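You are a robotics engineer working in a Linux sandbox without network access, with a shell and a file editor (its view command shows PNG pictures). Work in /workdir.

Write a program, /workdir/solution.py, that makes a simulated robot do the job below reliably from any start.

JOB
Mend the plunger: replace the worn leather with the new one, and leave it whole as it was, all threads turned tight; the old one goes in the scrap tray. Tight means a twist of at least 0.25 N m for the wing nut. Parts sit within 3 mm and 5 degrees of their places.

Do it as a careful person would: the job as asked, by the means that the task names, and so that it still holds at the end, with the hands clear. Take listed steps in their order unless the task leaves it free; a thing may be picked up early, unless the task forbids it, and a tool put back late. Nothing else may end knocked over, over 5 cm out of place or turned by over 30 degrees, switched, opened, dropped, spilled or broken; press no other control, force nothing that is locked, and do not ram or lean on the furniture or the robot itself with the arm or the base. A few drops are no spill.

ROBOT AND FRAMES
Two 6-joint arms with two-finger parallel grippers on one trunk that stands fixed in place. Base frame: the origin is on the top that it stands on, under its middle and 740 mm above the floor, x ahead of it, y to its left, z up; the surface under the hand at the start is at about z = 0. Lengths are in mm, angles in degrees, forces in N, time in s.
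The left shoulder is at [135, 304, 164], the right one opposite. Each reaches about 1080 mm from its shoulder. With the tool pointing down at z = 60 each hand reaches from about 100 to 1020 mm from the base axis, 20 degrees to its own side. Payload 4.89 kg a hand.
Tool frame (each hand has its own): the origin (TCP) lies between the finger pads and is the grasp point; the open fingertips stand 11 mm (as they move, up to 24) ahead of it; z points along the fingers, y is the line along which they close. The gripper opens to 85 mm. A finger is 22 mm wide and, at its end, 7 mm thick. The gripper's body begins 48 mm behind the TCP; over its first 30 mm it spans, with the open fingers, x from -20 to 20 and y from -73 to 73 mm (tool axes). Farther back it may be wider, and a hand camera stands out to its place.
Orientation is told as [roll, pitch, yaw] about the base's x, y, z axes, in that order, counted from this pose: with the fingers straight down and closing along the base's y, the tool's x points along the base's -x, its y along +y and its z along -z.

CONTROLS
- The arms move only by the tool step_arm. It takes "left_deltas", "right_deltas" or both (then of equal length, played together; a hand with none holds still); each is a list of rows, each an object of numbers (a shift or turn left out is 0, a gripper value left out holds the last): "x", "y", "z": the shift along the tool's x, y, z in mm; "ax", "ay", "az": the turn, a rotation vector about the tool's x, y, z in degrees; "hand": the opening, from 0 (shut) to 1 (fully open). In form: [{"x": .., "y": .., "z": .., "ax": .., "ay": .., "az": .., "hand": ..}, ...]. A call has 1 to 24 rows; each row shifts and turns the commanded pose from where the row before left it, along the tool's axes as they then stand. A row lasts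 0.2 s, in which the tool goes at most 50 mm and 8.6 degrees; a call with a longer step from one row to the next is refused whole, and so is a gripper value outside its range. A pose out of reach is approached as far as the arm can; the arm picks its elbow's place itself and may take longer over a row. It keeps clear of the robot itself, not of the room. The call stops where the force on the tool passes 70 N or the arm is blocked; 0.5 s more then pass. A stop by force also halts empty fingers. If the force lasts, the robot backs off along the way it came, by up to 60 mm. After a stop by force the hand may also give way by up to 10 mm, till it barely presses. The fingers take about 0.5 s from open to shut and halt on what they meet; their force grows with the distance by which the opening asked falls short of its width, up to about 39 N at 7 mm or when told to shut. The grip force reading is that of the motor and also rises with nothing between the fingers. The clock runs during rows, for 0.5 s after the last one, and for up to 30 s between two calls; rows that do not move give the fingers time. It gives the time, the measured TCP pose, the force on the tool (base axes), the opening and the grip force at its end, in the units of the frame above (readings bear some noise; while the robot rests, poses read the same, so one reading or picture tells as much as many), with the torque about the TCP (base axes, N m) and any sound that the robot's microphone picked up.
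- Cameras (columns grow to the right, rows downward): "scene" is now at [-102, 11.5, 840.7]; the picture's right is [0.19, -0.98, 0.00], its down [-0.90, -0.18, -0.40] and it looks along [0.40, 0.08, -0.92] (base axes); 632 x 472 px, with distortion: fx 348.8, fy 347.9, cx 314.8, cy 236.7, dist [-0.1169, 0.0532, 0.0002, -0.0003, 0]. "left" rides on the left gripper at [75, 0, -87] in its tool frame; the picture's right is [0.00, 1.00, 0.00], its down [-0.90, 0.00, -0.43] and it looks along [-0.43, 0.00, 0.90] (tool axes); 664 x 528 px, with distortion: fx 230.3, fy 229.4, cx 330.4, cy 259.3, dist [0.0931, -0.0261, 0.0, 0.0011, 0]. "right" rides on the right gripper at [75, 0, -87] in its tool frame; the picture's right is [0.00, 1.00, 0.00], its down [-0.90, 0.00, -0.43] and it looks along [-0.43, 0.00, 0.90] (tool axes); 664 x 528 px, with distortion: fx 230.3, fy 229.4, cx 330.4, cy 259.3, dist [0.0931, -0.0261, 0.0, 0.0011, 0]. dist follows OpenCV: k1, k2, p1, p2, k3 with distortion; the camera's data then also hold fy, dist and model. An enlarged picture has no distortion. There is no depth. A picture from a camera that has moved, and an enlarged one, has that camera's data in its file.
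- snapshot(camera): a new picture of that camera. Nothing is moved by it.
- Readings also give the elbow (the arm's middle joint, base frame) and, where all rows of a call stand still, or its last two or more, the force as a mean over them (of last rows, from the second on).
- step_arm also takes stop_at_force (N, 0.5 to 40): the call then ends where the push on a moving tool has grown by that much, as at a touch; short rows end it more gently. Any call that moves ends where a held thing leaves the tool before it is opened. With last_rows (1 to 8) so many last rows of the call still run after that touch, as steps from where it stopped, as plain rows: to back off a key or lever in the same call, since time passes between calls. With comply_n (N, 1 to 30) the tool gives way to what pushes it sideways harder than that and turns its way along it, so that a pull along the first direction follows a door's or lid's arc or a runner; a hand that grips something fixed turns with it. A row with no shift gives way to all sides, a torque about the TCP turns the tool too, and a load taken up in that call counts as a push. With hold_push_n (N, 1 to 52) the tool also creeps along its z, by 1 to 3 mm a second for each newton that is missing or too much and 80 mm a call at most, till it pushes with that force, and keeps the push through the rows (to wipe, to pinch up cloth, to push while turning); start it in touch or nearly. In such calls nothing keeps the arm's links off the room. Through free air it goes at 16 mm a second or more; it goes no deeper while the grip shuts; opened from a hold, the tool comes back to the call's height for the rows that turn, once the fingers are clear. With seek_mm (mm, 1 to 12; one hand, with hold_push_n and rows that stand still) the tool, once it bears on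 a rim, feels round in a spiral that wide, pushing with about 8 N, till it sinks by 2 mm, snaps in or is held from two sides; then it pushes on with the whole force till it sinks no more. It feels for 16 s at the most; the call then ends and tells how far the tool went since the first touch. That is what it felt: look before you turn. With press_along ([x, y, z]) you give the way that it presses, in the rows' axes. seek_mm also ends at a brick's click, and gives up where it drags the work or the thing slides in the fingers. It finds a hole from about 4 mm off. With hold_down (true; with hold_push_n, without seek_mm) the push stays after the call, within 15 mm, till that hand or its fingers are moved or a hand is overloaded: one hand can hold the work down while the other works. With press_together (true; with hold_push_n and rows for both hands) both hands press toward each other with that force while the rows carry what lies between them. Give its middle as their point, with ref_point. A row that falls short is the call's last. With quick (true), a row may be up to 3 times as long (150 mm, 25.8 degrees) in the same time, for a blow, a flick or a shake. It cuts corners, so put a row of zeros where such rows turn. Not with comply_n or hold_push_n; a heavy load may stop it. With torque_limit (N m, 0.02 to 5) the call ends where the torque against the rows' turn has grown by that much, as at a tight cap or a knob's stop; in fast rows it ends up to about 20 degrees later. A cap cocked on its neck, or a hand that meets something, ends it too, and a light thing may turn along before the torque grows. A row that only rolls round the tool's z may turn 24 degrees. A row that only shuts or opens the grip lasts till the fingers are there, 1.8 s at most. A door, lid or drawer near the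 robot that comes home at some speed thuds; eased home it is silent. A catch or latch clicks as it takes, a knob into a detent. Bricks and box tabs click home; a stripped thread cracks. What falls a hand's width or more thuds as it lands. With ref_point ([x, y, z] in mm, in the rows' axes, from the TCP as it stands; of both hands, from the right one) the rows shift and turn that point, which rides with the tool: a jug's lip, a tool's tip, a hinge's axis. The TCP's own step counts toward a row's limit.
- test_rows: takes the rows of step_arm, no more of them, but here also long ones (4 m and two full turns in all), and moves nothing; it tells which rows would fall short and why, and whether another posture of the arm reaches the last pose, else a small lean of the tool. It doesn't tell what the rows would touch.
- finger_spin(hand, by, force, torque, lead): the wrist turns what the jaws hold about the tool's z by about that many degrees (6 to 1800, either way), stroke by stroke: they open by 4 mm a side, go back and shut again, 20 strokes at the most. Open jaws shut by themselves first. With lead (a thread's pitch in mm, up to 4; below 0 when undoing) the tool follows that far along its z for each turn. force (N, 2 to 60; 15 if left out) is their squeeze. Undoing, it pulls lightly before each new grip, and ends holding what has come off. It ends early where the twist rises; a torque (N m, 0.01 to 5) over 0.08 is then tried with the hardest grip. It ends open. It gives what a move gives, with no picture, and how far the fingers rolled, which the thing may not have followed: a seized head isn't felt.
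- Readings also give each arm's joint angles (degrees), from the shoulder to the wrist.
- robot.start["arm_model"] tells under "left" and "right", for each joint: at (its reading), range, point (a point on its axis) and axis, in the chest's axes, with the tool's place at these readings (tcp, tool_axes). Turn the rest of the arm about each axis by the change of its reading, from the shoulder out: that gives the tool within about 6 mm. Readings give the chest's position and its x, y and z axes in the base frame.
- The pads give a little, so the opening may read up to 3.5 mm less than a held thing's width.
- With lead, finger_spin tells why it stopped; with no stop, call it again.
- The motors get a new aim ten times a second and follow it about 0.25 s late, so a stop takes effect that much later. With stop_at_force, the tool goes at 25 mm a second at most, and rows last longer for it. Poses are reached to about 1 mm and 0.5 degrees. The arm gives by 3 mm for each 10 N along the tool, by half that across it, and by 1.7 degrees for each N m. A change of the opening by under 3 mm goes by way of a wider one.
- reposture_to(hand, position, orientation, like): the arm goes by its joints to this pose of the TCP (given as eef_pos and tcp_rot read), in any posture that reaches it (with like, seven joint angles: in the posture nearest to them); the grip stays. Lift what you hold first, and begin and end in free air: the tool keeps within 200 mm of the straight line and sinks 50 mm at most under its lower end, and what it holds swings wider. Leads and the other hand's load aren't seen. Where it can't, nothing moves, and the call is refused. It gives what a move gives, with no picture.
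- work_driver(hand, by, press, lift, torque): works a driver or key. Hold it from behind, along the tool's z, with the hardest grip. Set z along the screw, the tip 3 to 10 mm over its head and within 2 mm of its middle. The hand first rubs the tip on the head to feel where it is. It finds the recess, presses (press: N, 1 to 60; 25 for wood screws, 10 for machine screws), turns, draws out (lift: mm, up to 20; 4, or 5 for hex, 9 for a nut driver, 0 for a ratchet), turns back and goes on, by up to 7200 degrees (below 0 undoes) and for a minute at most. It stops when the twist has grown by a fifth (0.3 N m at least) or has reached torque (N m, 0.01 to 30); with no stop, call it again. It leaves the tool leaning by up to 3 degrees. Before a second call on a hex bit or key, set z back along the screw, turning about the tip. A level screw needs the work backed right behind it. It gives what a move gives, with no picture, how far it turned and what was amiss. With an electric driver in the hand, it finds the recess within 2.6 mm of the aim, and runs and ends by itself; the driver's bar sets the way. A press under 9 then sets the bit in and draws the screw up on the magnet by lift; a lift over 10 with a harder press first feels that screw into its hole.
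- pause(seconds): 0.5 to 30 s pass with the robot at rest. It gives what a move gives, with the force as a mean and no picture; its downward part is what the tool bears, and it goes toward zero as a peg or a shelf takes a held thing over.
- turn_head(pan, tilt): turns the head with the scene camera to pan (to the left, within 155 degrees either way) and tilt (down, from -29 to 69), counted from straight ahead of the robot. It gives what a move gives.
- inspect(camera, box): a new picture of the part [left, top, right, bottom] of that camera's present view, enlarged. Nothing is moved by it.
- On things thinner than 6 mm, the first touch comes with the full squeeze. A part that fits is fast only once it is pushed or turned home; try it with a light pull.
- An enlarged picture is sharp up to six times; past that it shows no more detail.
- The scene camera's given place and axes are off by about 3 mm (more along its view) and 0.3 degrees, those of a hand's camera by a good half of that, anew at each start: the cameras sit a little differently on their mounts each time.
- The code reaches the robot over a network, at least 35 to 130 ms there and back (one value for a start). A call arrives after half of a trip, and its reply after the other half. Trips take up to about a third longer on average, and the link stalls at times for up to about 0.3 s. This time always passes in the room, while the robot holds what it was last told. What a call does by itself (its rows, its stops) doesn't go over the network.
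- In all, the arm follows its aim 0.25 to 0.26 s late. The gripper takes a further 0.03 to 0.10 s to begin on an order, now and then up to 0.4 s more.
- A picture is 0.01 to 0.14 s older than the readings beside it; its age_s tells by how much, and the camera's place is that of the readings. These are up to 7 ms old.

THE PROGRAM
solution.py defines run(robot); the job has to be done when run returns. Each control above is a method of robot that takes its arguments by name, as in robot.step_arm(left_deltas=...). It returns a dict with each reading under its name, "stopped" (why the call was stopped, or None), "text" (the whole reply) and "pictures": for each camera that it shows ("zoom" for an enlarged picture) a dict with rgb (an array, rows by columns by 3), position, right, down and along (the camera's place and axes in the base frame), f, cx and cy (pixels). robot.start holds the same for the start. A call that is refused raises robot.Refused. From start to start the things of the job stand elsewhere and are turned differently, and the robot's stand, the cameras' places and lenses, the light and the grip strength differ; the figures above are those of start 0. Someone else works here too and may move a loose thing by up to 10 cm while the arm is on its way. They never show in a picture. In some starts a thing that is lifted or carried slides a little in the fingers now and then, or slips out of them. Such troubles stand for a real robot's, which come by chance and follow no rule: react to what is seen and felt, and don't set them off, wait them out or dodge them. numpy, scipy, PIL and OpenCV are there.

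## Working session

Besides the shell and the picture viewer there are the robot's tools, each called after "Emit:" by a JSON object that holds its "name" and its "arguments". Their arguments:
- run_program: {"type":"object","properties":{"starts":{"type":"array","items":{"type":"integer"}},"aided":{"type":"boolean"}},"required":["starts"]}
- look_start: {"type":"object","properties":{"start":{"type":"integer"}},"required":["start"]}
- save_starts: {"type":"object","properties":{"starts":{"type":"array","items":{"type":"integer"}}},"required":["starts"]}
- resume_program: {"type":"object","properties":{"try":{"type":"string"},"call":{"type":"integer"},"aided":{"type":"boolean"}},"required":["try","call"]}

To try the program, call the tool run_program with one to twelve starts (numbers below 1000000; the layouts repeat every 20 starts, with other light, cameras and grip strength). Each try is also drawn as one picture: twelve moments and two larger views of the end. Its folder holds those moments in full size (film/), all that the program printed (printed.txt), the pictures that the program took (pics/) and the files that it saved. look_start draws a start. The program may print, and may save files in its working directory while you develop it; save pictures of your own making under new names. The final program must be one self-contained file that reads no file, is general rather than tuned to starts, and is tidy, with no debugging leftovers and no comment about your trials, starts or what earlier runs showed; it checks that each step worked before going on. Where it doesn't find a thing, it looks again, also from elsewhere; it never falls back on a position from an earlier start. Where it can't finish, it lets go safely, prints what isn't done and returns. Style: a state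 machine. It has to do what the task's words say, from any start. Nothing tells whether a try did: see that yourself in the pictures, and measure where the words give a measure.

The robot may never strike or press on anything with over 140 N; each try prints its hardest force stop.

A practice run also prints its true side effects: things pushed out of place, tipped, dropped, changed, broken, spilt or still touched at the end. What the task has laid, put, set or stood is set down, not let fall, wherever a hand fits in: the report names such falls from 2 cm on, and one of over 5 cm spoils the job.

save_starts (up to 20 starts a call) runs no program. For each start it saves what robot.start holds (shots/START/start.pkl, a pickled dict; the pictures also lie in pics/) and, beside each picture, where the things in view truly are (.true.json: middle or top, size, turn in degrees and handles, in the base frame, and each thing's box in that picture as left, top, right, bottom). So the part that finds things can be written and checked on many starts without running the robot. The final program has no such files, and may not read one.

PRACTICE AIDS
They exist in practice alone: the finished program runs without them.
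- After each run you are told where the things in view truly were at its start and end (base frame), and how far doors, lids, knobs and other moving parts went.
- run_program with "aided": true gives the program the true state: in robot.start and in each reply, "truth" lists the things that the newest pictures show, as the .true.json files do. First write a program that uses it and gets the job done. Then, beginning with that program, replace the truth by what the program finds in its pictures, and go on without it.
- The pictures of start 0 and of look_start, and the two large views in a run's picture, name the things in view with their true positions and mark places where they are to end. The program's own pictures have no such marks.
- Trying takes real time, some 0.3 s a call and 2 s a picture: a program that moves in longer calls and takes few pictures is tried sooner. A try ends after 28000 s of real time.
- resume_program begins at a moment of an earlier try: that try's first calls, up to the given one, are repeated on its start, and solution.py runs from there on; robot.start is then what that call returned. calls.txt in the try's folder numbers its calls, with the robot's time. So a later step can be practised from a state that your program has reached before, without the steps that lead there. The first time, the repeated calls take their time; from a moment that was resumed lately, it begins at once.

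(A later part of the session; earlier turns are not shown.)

```bash
cd /workdir; ls; cat build.py; cat head.py; cat eye.py; cat geo.py
```

```text
a1.py
arm.py
build.py
dat.py
dev.py
dv.py
e1.py
e2.py
e3.py
e4.py
e5.py
e6.py
e7.py
eye.py
eye_tagged.py
geo.py
head.py
job.py
lib0.py
mk.sh
mont.py
pics
plan.py
runs
shots
solution.py
start0
t1.py
t2.py
t3.py
t4.py
t5.py
t6.py
t7.py
t8.py
t9.py
tmp
v.py
import sys,re
out=open('head.py').read()
for f in ('eye','geo','plan','arm','job'):
    s=re.sub(r'^from (eye|geo|plan|arm) import \*\n','',open(f+'.py').read(),flags=re.M).strip('\n')
    out+=('' if f=='eye' else '\n\n')+s+'\n'
for extra in sys.argv[1:]: out+='\n\n'+open(extra+'.py').read()
open('solution.py','w').write(out)
"""Mend the plunger: nut off, follower off, worn leather to the tray, new leather on, follower on, nut tight.

The right hand does the work and the left is parked. Things are first found by colour in a view from above, then
measured by fitting the edges of their shapes to enlarged pictures of the hand's camera. Lengths are in mm.
"""
import cv2
import numpy as np
from scipy.spatial.transform import Rotation

UP = np.array([0.0, 0.0, 1.0])
CAMERA_SEAT = np.array([75.0, 0.0, -87.5])
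CAMERA_AXES = np.array([[0.0, 1.0, 0.0], [-0.9028, 0.0, -0.4301], [-0.4301, 0.0, 0.9028]])


def unit(v):
    return v / (np.linalg.norm(v, axis=-1, keepdims=True) + 1e-12)


def turned(vector):
    """Rotation matrix of a rotation vector in degrees."""
    return Rotation.from_rotvec(vector, degrees=True).as_matrix()


def tool_axes(rpy):
    return Rotation.from_euler('xyz', rpy, degrees=True).as_matrix() @ np.diag([-1.0, 1.0, -1.0])


def fingertip(opening):
    """How far the fingertips stand ahead of the TCP."""
    return 24.0 - 13.0 * (max(opening, 0.0) / 85.0) ** 2.5


def sample(image, pixels):
    """Bilinear look-up of an image at an array of (column, row) pairs."""
    flat = pixels.reshape(-1, 2).astype(np.float32)
    padded = np.resize(flat, (len(flat) // 1024 + 1, 1024, 2))
    values = cv2.remap(image, padded, None, cv2.INTER_LINEAR)
    return values.reshape(padded.shape[0] * 1024, -1)[:len(flat)].reshape(*pixels.shape[:-1], -1)


class Shape:
    """A turned part, from its (radius, height) profile, with a pair of flat wings if it has them."""

    CELL = 0.25

    def __init__(self, profile, wing=None, wing_half=0.0):
        self.profile = np.array(profile, float)
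        self.wing = None if wing is None else np.array(wing, float)
        self.wing_half = wing_half
        self.radius, self.height = np.vstack([profile, wing or profile]).max(0)
        self.masks = [self.raster(p) for p in (self.profile, self.wing) if p is not None]

    def raster(self, polygon):
        mask = np.zeros((480, 160), np.uint8)
        cv2.fillPoly(mask, [np.round(polygon / self.CELL + 4).astype(np.int32)], 1)
        return cv2.erode(mask, np.ones((3, 3), np.uint8)) > 0

    def contains(self, points):
        def within(mask, across):
            rows = np.clip(points[..., 2] / self.CELL + 4.5, 0, mask.shape[0] - 1).astype(int)
            columns = np.clip(across / self.CELL + 4.5, 0, mask.shape[1] - 1).astype(int)
            return mask[rows, columns]

        inside = within(self.masks[0], np.hypot(points[..., 0], points[..., 1]))
        if self.wing is not None:
            inside |= within(self.masks[1], abs(points[..., 0])) & (abs(points[..., 1]) < self.wing_half - 0.3)
        return inside

    def edges(self, eye, spacing):
        """Points and directions of the rims and outlines seen from `eye`, in the part's own axes."""
        points, directions = [], []

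        def line(a, b, count=None):
            count = count or int(np.linalg.norm(b - a) / spacing + 0.3)
            along = (np.arange(count)[:, None] + 0.5) / max(count, 1)
            points.append(a + along * (b - a))
            directions.append(np.tile(unit(b - a), (count, 1)))

        for (r, z), (r2, z2) in zip(self.profile, np.roll(self.profile, -1, 0)):
            if r <= 0:
                continue
            a = np.linspace(0, 2 * np.pi, max(10, int(2 * np.pi * r / spacing)), endpoint=False)
            points.append(np.c_[r * np.cos(a), r * np.sin(a), np.full(len(a), z)])
            directions.append(np.c_[-np.sin(a), np.cos(a), 0 * a])
            if z2 > z + 2 and np.hypot(*eye[:2]) > r:
                for side in (-1, 1):
                    a = np.arctan2(eye[1], eye[0]) + side * np.arccos(r / np.hypot(*eye[:2]))
                    line(np.array([r * np.cos(a), r * np.sin(a), z]), np.array([r2 * np.cos(a), r2 * np.sin(a), z2]))
        for end in (-1, 1) if self.wing is not None else ():
            corners = self.wing[:, [0, 0, 1]] * [end, 0, 1]
            half = np.array([0.0, self.wing_half, 0.0])
            facing = np.cross(np.diff(corners, axis=0), eye - corners[:-1])[:, 1] > 0
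            for k, (a, b) in enumerate(zip(corners, corners[1:])):
                line(a - half, b - half)
                line(a + half, b + half)
                if k and facing[k] != facing[k - 1]:
                    line(a - 0.7 * half, a + 0.7 * half, 5)
        return np.vstack(points), np.vstack(directions)


class Body:
    """A shape at a place: `origin` is the middle of its underside."""

    def __init__(self, shape, origin, axes=np.eye(3)):
        self.shape, self.origin, self.axes = shape, np.array(origin, float), np.array(axes, float)

    @property
    def middle(self):
        return self.origin + self.axes[:, 2] * self.shape.height / 2

    @property
    def yaw(self):
        return np.degrees(np.arctan2(self.axes[1, 0], self.axes[0, 0]))

    @property
    def tilt(self):
        return np.degrees(np.arccos(np.clip(self.axes[2, 2], -1, 1)))

    def spun(self, angle):
        """A copy turned about its own axis."""
        return Body(self.shape, self.origin, self.axes @ turned(angle * UP))

    def contains(self, points):
        return self.shape.contains((points - self.origin) @ self.axes)


class View:
    """An undistorted picture of the hand camera, with the camera's pose and the fingers' place."""

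    def __init__(self, picture, tcp, axes, opening, mount):
        self.rgb, self.f = picture['rgb'], picture['f']
        self.middle = np.array([picture['cx'], picture['cy']])
        self.size = np.array(self.rgb.shape[1::-1])
        self.tcp, self.tool, self.opening = tcp, axes, opening
        self.remount(mount)
        self.colour = np.log(self.rgb.astype(np.float32) + 10)
        smooth = cv2.GaussianBlur(self.colour, (0, 0), 1.0)
        self.slopes = [cv2.Sobel(smooth, cv2.CV_32F, *d, ksize=3, scale=1 / 8) for d in ((1, 0), (0, 1))]
        gx, gy = self.slopes
        power = (gx * gx + gy * gy).sum(2)
        floor = max(3e-4, 6 * float(np.median(power)))
        self.grain = np.dstack([(gx * gx - gy * gy).sum(2), 2 * (gx * gy).sum(2)]) / (power + floor)[..., None]
        self.blurred = {0: self.grain}

    def remount(self, mount):
        """Place the camera on the tool, off its nominal seat by `mount` (mm, in its own axes)."""
        self.axes = CAMERA_AXES @ self.tool.T
        self.eye = self.tcp + self.tool @ CAMERA_SEAT + mount @ self.axes

    def project(self, points):
        seen = (points - self.eye) @ self.axes.T
        return self.f * seen[..., :2] / np.maximum(seen[..., 2:], 1.0) + self.middle

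    def on_plane(self, pixels, z):
        rays = np.concatenate([(pixels - self.middle) / self.f, np.ones_like(pixels[..., :1])], -1) @ self.axes
        return self.eye + rays * (z - self.eye[2]) / np.minimum(rays[..., 2:], -1e-3)

    def sees(self, points, bodies=()):
        """Which points lie in the picture, hidden neither by the bodies nor by the fingers."""
        pixels = self.project(points)
        seen = ((pixels > 8) & (pixels < self.size - 9)).all(-1)
        toward = unit(self.eye - points)[:, None]
        near = points[:, None] + toward * np.r_[0.7:8:0.7, 8:60:1.5][:, None]
        for body in bodies:
            seen &= ~body.contains(near).any(1)
        far = points[:, None] + (self.eye - points)[:, None] * np.linspace(0, 1, 120)[:, None]
        x, y, z = np.moveaxis((far - self.tcp) @ self.tool, -1, 0)
        tip = fingertip(self.opening) + 1
        outer = self.opening / 2 + 8 + 0.9 * (tip - z)
        return seen & ~((abs(x) < 12) & (z < tip) & (abs(y) > self.opening / 2 - 1.2) & (abs(y) < outer)).any(1)

    def outline(self, body, others=(), spacing=1.5):
        """The body's visible edge points in the base frame, and the edges' normals in the picture."""
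        points, directions = body.shape.edges((self.eye - body.origin) @ body.axes, spacing)
        points, directions = points @ body.axes.T + body.origin, directions @ body.axes.T
        seen = self.sees(points, [body, *others])
        points, directions = points[seen], directions[seen]
        along = unit(self.project(points + 0.1 * directions) - self.project(points))
        return points, np.c_[-along[:, 1], along[:, 0]]

    def nearest_edges(self, points, normals, reach):
        """How far along its normal each point is from an edge (pixels), and how clear that edge is."""
        steps = np.arange(-reach - 0.5, reach + 0.6, 0.5)
        pixels = self.project(points)[:, None] + steps[:, None] * normals[:, None]
        slope = sum(sample(s, pixels) * normals[:, None, i:i + 1] for i, s in enumerate(self.slopes))
        strength = np.linalg.norm(slope, axis=-1)
        before, here, after = strength[:, :-2], strength[:, 1:-1], strength[:, 2:]
        peaks = (here >= before) & (here > after)
        merit = peaks * np.sqrt(here) * np.exp(-0.5 * (steps[1:-1] / (0.7 * reach)) ** 2)
        best = np.arange(len(points)), merit.argmax(1)
        before, here, after = before[best], here[best], after[best]
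        offset = steps[1:-1][best[1]] + 0.25 * (after - before) / np.maximum(2 * here - before - after, 1e-6) * peaks[best]
        return offset, peaks[best] * here ** 2 / (here ** 2 + 0.03 ** 2)


def adjust(views, bodies, freedoms, mount=None, reaches=(1.6, 1.0, 0.7, 0.5, 0.4, 0.4), others=(), frame=np.eye(3)):
    """Move the bodies, and the camera's mount if one is given, till their edges lie on the pictures' edges.

    A freedom tells how far a body may plausibly be off: three shifts (mm) and three turns (degrees), in `frame`.
    """
    spread = np.r_[np.ravel(freedoms), np.full(3, 0.0 if mount is None else 2.0)]
    total = np.zeros(len(spread))
    for reach in reaches:
        rows, offsets, weights = [], [], []
        for view in views:
            for i, body in enumerate(bodies):
                points, normals = view.outline(body, [b for b in (*bodies, *others) if b is not body])
                if len(points) == 0:
                    continue
                seen = (points - view.eye) @ view.axes.T
                scale = view.f / seen[:, 2].mean()
                offset, clarity = view.nearest_edges(points, normals, max(2.0, round(reach * scale)))
                pull = np.c_[normals, -(normals * seen[:, :2]).sum(1) / seen[:, 2]] * seen[:, 2].mean() / seen[:, 2:]
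                row = np.zeros((len(points), len(spread)))
                push = pull @ view.axes
                row[:, 6 * i:6 * i + 6] = np.c_[push @ frame, np.radians(np.cross(points - body.middle, push)) @ frame]
                row[:, -3:] = -pull
                rows.append(row * spread)
                offsets.append(offset / scale)
                weights.append(clarity)
        if not rows:
            return
        rows, offsets, weights = np.vstack(rows), np.hstack(offsets), np.hstack(weights)
        step = np.zeros(len(spread))
        for _ in range(6):
            trust = weights / (1 + ((offsets - rows @ step) / (0.4 * reach)) ** 2) / 0.6 ** 2
            step = np.linalg.solve(rows.T * trust @ rows + np.eye(len(spread)), rows.T * trust @ offsets - total)
        total += step
        step *= spread
        for body, change in zip(bodies, step[:-3].reshape(-1, 6)):
            middle, body.axes = body.middle + frame @ change[:3], turned(frame @ change[3:]) @ body.axes
            body.origin += middle - body.middle
        if mount is not None:
            mount += step[-3:]
            for view in views:
                view.remount(mount)


def agreement(view, body, others=(), shifts=np.zeros((1, 3)), blur=0.0, most=400):
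    """How well the body's edges agree with the picture's (up to 1), for each shift of the body."""
    points, normals = view.outline(body, others)
    if len(points) < 15:
        return np.zeros(len(shifts))
    keep = np.linspace(0, len(points) - 1, min(most, len(points))).astype(int)
    points, (nx, ny) = points[keep], normals[keep].T
    wanted = np.c_[nx * nx - ny * ny, 2 * nx * ny].astype(np.float32)
    sigma = round(2 * blur * view.f / np.linalg.norm(body.origin - view.eye)) / 2
    if sigma not in view.blurred:
        view.blurred[sigma] = cv2.GaussianBlur(view.grain, (0, 0), sigma)
    seen = ((points - view.eye) @ view.axes.T).astype(np.float32)
    scores = []
    for part in np.array_split((shifts @ view.axes.T).astype(np.float32), len(shifts) // 4000 + 1):
        moved = seen + part[:, None]
        pixels = moved[..., :2] * (view.f / moved[..., 2:]) + view.middle.astype(np.float32)
        scores.append(np.einsum('spk,pk->s', sample(view.blurred[sigma], pixels), wanted) / len(points))
    return np.hstack(scores)


def grid(step, *reaches):
    """Shifts in steps along x, y and z, out to these reaches."""
    axes = [np.arange(-int(r / step), int(r / step) + 1) * step for r in reaches]
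    return np.stack(np.meshgrid(*axes), -1).reshape(-1, 3).astype(float)


def search(view, guesses, reaches, freedom, others=(), frame=np.eye(3), step=1.5, tries=4):
    """The best fit of any of the guessed bodies within the reaches (mm) of its place, and its agreement."""
    shifts = grid(step, *reaches) @ frame.T
    hits = []
    for guess in guesses:
        near = shifts
        if len(shifts) > 3000:
            rough = agreement(view, guess, others, shifts, 0.6 * step, most=30)
            near = shifts[np.argsort(-rough)[:600]]
        scores = agreement(view, guess, others, near, 0.5 * step, most=160)
        for _ in range(tries):
            top = scores.argmax()
            hits.append((scores[top], Body(guess.shape, guess.origin + near[top], guess.axes)))
            scores[np.linalg.norm(near - near[top], axis=1) < 2.5 * step] = -1
    fits = []
    for _, body in sorted(hits, key=lambda hit: -hit[0])[:tries]:
        adjust([view], [body], [freedom], others=others, frame=frame)
        fits.append((body, float(agreement(view, body, others)[0])))
    body, score = max(fits, key=lambda fit: fit[1])
    if body.shape.wing is not None and body.tilt < 45:
        body = max((body.spun(angle) for angle in range(-24, 25, 3)), key=lambda b: agreement(view, b, others, blur=0.4)[0])
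        adjust([view], [body], [freedom], reaches=(0.7, 0.5, 0.4), others=others, frame=frame)
        fits.append((body, float(agreement(view, body, others)[0])))
    return max(fits, key=lambda fit: fit[1])
from eye import *

LEATHER = Shape([(11.7, 0.3), (25.0, 0.0), (27.4, 2.9), (28.0, 16.1), (24.7, 16.1), (23.3, 4.1), (11.55, 4.1)])
FOLLOWER = Shape([(4.5, 5.0), (11.5, 5.0), (11.5, 0.0), (23.1, 0.4), (23.1, 4.5), (22.4, 6.0), (13.5, 6.2),
                  (13.5, 25.5), (12.7, 26.5), (5.35, 26.5), (4.6, 25.5)])
NUT = Shape([(4.3, 0.0), (8.4, 0.3), (8.5, 10.3), (7.75, 11.4), (5.05, 11.6), (4.35, 10.4)], wing_half=2.0,
            wing=[(8.0, 2.2), (14.8, 5.2), (20.9, 12.8), (20.9, 19.3), (19.1, 21.5), (13.5, 21.6), (6.0, 11.0)])
STEM = Shape([(0.0, 60.0), (23.6, 60.0), (23.6, 64.0), (10.9, 64.0), (10.9, 72.0), (3.8, 72.0), (3.8, 104.5), (0.0, 104.5)])
```

```bash
cd /workdir; cat plan.py; cat arm.py; cat dev.py
```

```text
from eye import *


def heading(angle):
    return np.array([np.cos(np.radians(angle)), np.sin(np.radians(angle))])


class Block:
    """The room that a thing takes: an upright box with rounded corners."""

    def __init__(self, middle, height, size=(0.0, 0.0), yaw=0.0, radius=0.0):
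        self.middle, self.height, self.size = np.array(middle, float)[:2], height, np.array(size, float)
        self.yaw, self.radius = yaw, radius

    def gap(self, points):
        """The level distance of each point from the block, below 0 inside it."""
        beyond = abs((points[..., :2] - self.middle) @ np.array([heading(self.yaw), heading(self.yaw + 90)]).T) - self.size / 2
        return np.linalg.norm(np.maximum(beyond, 0), axis=-1) + np.minimum(beyond.max(-1), 0) - self.radius


class Plan:
    """A view redrawn from straight above on a level plane, with its colours told from the table's."""

    CELL = 2.5

    def __init__(self, view, z=0.0, wood=None, ahead=0.62):
        self.places = np.dstack(np.meshgrid(np.arange(0, 760, self.CELL), np.arange(-520, 700, self.CELL), indexing='ij'))
        points = np.dstack([self.places, np.full(self.places.shape[:2], z)])
        pixels = view.project(points)
        rays = (points - view.eye) @ view.tool
        self.seen = ((pixels > 2) & (pixels < view.size - 3)).all(-1) & (-rays[..., 0] < ahead * rays[..., 2])
        fineness = view.f * self.CELL / (view.eye[2] - z)
        self.colour = sample(cv2.GaussianBlur(view.colour, (0, 0), max(0.5, 0.4 * fineness)), pixels)
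        self.wood = np.median(self.colour[self.seen], axis=0) if wood is None else wood
        r, g, b = np.moveaxis(self.colour - self.wood, -1, 0)
        self.red = self.seen & (r - g > 0.4) & (b - g > -0.35) & (b - g < 0.45)
        self.blue = self.seen & (b - r > 0.6) & (g > r)
        self.yellow = self.seen & (g - b > 0.3) & (r - g < 0.55)
        self.foreign = self.seen & ((np.hypot(r - g, b - g) > 0.3) | (g < -1.0))

    def patches(self, mask, least_area):
        """The mask's patches, largest first, as blocks of unknown height."""
        mask = cv2.morphologyEx(mask.astype(np.uint8), cv2.MORPH_CLOSE, np.ones((3, 3), np.uint8))
        contours = cv2.findContours(mask, cv2.RETR_EXTERNAL, cv2.CHAIN_APPROX_SIMPLE)[0]
        blocks = []
        for contour in sorted(contours, key=cv2.contourArea, reverse=True):
            if cv2.contourArea(contour) * self.CELL ** 2 >= least_area:
                middle, size, yaw = cv2.minAreaRect(self.places[contour[:, 0, 1], contour[:, 0, 0]].astype(np.float32))
                blocks.append(Block(middle, 300.0, np.sort(size)[::-1], yaw if size[0] > size[1] else yaw + 90))
        return blocks

    def best_match(self, signal, stencil, yaws):
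        """The score, place and turn at which a stencil (a function of along and across, mm) matches best."""
        offsets = np.dstack(np.meshgrid(*[np.arange(-90, 91) * self.CELL] * 2, indexing='ij'))
        best = (-np.inf, None, None)
        for yaw in yaws:
            kernel = stencil(offsets @ heading(yaw), offsets @ heading(yaw + 90)).astype(np.float32)
            scores = cv2.filter2D(signal.astype(np.float32), -1, kernel / kernel[kernel > 0].sum(), borderType=cv2.BORDER_CONSTANT)
            top = np.unravel_index(scores.argmax(), scores.shape)
            if scores[top] > best[0]:
                best = (scores[top], self.places[top], yaw)
        return best

    def tray(self):
        """The red tray, even if only part of it shows."""
        signal = self.red - 1.0 * (self.seen & ~self.red)
        score, middle, yaw = self.best_match(signal, lambda u, v: (abs(u) < 76) & (abs(v) < 61), range(0, 180, 4))
        return Block(middle, 22.0, (150, 120), yaw) if score > 0.2 else None

    def leaflet(self):
        """The standing leaflet, from its foot: a long straight step from the table up to white paper."""
        light = self.colour[..., 2]
        rise = np.zeros_like(light)
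        rise[3:-2] = np.minimum(light[5:], light[4:-1]) - np.maximum(light[:-5], light[1:-4])
        rise[np.roll(light, -2, 0) > np.log(260)] *= 4
        signal = np.clip(rise, 0, 0.3) * (self.seen & (light > self.wood[2] - 0.2) & ~np.roll(self.foreign, 3, 0))
        score, middle, yaw = self.best_match(signal, lambda u, v: (abs(u) < 2.5) & (abs(v) < 210), range(-45, 46, 2))
        return Block(middle + 100 * heading(yaw), 270.0, (200, 430), yaw) if score > 0.16 else None
from plan import *


class Trouble(Exception):
    """A step did not work."""


class Slipped(Trouble):
    """What the fingers held is gone."""


def wrap(angle, period=360.0):
    return (angle + period / 2) % period - period / 2


def upright(yaw):
    return tool_axes([0.0, 0.0, yaw])


STILL = [{}]


class Arm:
    """One arm. `line`, `spin` and `fingers` write rows onward from the aim, and `play` runs them."""

    def __init__(self, robot, side):
        self.robot, self.side, self.reply = robot, side, robot.start
        self.base = np.add(robot.start['arm_model'][side]['point'][0], robot.start['chest position'])[:2]
        away = self.pos[:2] - self.base
        self.offset = np.linalg.norm(away) * np.sin(np.arctan2(away[1], away[0]) - np.radians(self.read('joint angles')[0]))
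        self.sync()

    def read(self, name):
        return self.reply[f'{self.side}_{name}']

    @property
    def pos(self):
        return np.array(self.read('eef_pos'), float)

    @property
    def axes(self):
        return tool_axes(self.read('tcp_rot'))

    @property
    def opening(self):
        return self.read('opening')

    def sync(self):
        """Take the measured pose as the aim. The yaw counts on past half a turn, as the wrist does."""
        joints = self.read('joint angles')
        rough = joints[0] - joints[6]
        self.aim, self.aim_axes, self.yaw = self.pos, self.axes, rough + wrap(self.read('tcp_rot')[2] - rough)

    def yaw_range(self, place):
        """The yaws that the right wrist allows over a place."""
        away = place[:2] - self.base
        middle = np.degrees(np.arctan2(away[1], away[0]) - np.arcsin(np.clip(self.offset / np.linalg.norm(away), -1, 1)))
        return middle - 170, middle + 170

    def line(self, pos, axes=None, step=45.0):
        """Rows along a straight line."""
        pos, axes = np.array(pos, float), self.aim_axes if axes is None else axes
        turn = Rotation.from_matrix(self.aim_axes.T @ axes).as_rotvec(degrees=True)
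        count = int(max(1, np.ceil(np.linalg.norm(pos - self.aim) / step), np.ceil(np.linalg.norm(turn) / 7.5)))
        rows = []
        for i in range(count):
            shift = (pos - self.aim) @ self.aim_axes @ turned(turn * i / count)
            rows.append(dict(zip(('x', 'y', 'z', 'ax', 'ay', 'az'), (np.r_[shift, turn] / count).tolist())))
        self.yaw += wrap(np.degrees(np.arctan2(-axes[0, 1], axes[1, 1])) - self.yaw)
        self.aim, self.aim_axes = pos, axes
        return rows

    def to_height(self, z, step=45.0):
        return self.line([*self.aim[:2], z], step=step)

    def spin(self, by, pitch=0.0):
        """Rows that roll the tool anticlockwise, seen from above, following a thread of this pitch."""
        count = int(np.ceil(abs(by) / 23.0))
        rise = pitch * by / 360
        self.aim, self.aim_axes = self.aim - rise * self.aim_axes[:, 2], self.aim_axes @ turned(-by * UP)
        self.yaw += by
        return [{'az': float(-by / count), 'z': float(-rise / count)} for _ in range(count)]

    @staticmethod
    def fingers(opening):
        return [{'hand': float(min(opening, 85.0) / 85.0)}]

    def play(self, rows, **options):
        """Run the rows, and tell whether a touch or twist that was asked for ended them."""
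        for first in range(0, len(rows), 24):
            try:
                self.reply = self.robot.step_arm(**{f'{self.side}_deltas': rows[first:first + 24]}, **options)
            except self.robot.Refused as refusal:
                self.sync()
                raise Trouble(f'a move was refused: {refusal}')
            stopped = self.reply['stopped']
            if stopped or 'hold_push_n' in options:
                self.sync()
            if stopped and 'left the tool' in stopped:
                raise Slipped('the part slipped out of the fingers')
            if stopped and 'asked' not in stopped and 'seek_mm' not in options:
                raise Trouble(stopped)
            if stopped:
                return True
        return False

    def settle(self, pos, rows=(), **options):
        """End the rows at a place, and take out the error that is left."""
        if self.play([*rows, *self.line(pos), *STILL], **options):
            return True
        for _ in range(3):
            error = pos - self.pos
            if np.linalg.norm(error[:2]) < 0.4 and abs(error[2]) < 0.8:
                break
            self.play(self.line(self.aim + 0.8 * error))
        return False
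import pickle as _pk, os as _os, inspect as _ins
np.set_printoptions(precision=1, suppress=True, linewidth=200)
_os.makedirs('data', exist_ok=True)
_S = dict(n=0, truth={}, log=open('data/log.txt', 'w'), job=None)
def _say(*a): print(*a, file=_S['log'], flush=True)
def _who(): return '<'.join(f.function for f in _ins.stack(0)[2:8] if not f.function.startswith(('_', '<')) and f.function != 'run')
def _note(r):
    for t in r.get('truth', []):
        if 'centre' in t: _S['truth'][t['name']] = t
class _Robot:
    def __init__(s, r): s.r = r; s.start = r.start; s.Refused = r.Refused
    def step_arm(s, **k):
        r = s.r.step_arm(**k); _note(r); j = _S['job']; a = j.arm
        x = ' | '.join(l for l in r['text'].split('\n') if not l.startswith(('left', 'right', 'chest', 'head', 'time', 'stop', 'truth')))
        h = j.holding and _S['truth'].get(j.holding.name)
        _say(f"M {r['time_s']:.0f} {_who()} {r['right_eef_pos']} e{np.array(r['right_eef_pos']) - a.aim} y{a.yaw:.0f} F{r['right_wrist_force']} T{r['right_wrist_torque'][2]} o{r['right_opening']}", (h['centre'], h['yaw'], h['tilt']) if h else '', (r['stopped'] or '')[:70], x[:300])
        return r
    def inspect(s, **k):
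        r = s.r.inspect(**k); _note(r); j = _S['job']; a = j.arm; _S['n'] += 1
        pic = dict(r['pictures']['zoom']); pic['png'] = cv2.imencode('.png', pic.pop('rgb'))[1]; tag = _who().split('<')[1]
        pic.update(tag=tag, truth=list(_S['truth'].values()), tcp=a.pos, rot=a.read('tcp_rot'), opening=a.opening, mount=j.mount.copy())
        _pk.dump(pic, open(f"data/{_S['n']:03d}_{tag}.pkl", 'wb'))
        return r
def _wrap_search(f):
    def _g(view, guesses, *a, **k):
        b, q = f(view, guesses, *a, **k); _say(f"  S pic{_S['n']} {_who()} {b.origin} y{b.yaw:.0f} t{b.tilt:.1f} q{q:.2f}"); return b, q
    return _g
search = _wrap_search(search)
def _wrap_see(name):
    f = getattr(Job, name)
    def _g(s, part, *a, **k):
        b = f(s, part, *a, **k); t = _S['truth'].get(part.name)
        _say(f"  V {name} {part.name}", None if b is None else f"{b.middle} y{b.yaw:.0f} t{b.tilt:.1f}", 'true', t and (t['centre'], t['yaw'], t['tilt'])); return b
    setattr(Job, name, _g)
for _n in ('measure', 'pick_out', 'in_hand'): _wrap_see(_n)
def _wrap_colour(f):
    def _g(s, part, view, body):
        ok = f(s, part, view, body); _say('  C', part.name, ok, np.round(100 * s._rgb).astype(int) if hasattr(s, '_rgb') else ''); return ok
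    return _g
Job.coloured_as = _wrap_colour(Job.coloured_as)
def run(robot):
    r = _Robot(robot); _S['job'] = j = Job(r)
    try: j.run()
    finally: _say('axis', j.axis, 'mount', j.mount, 'clutter', [(b.middle, b.size) for b in j.clutter])
```

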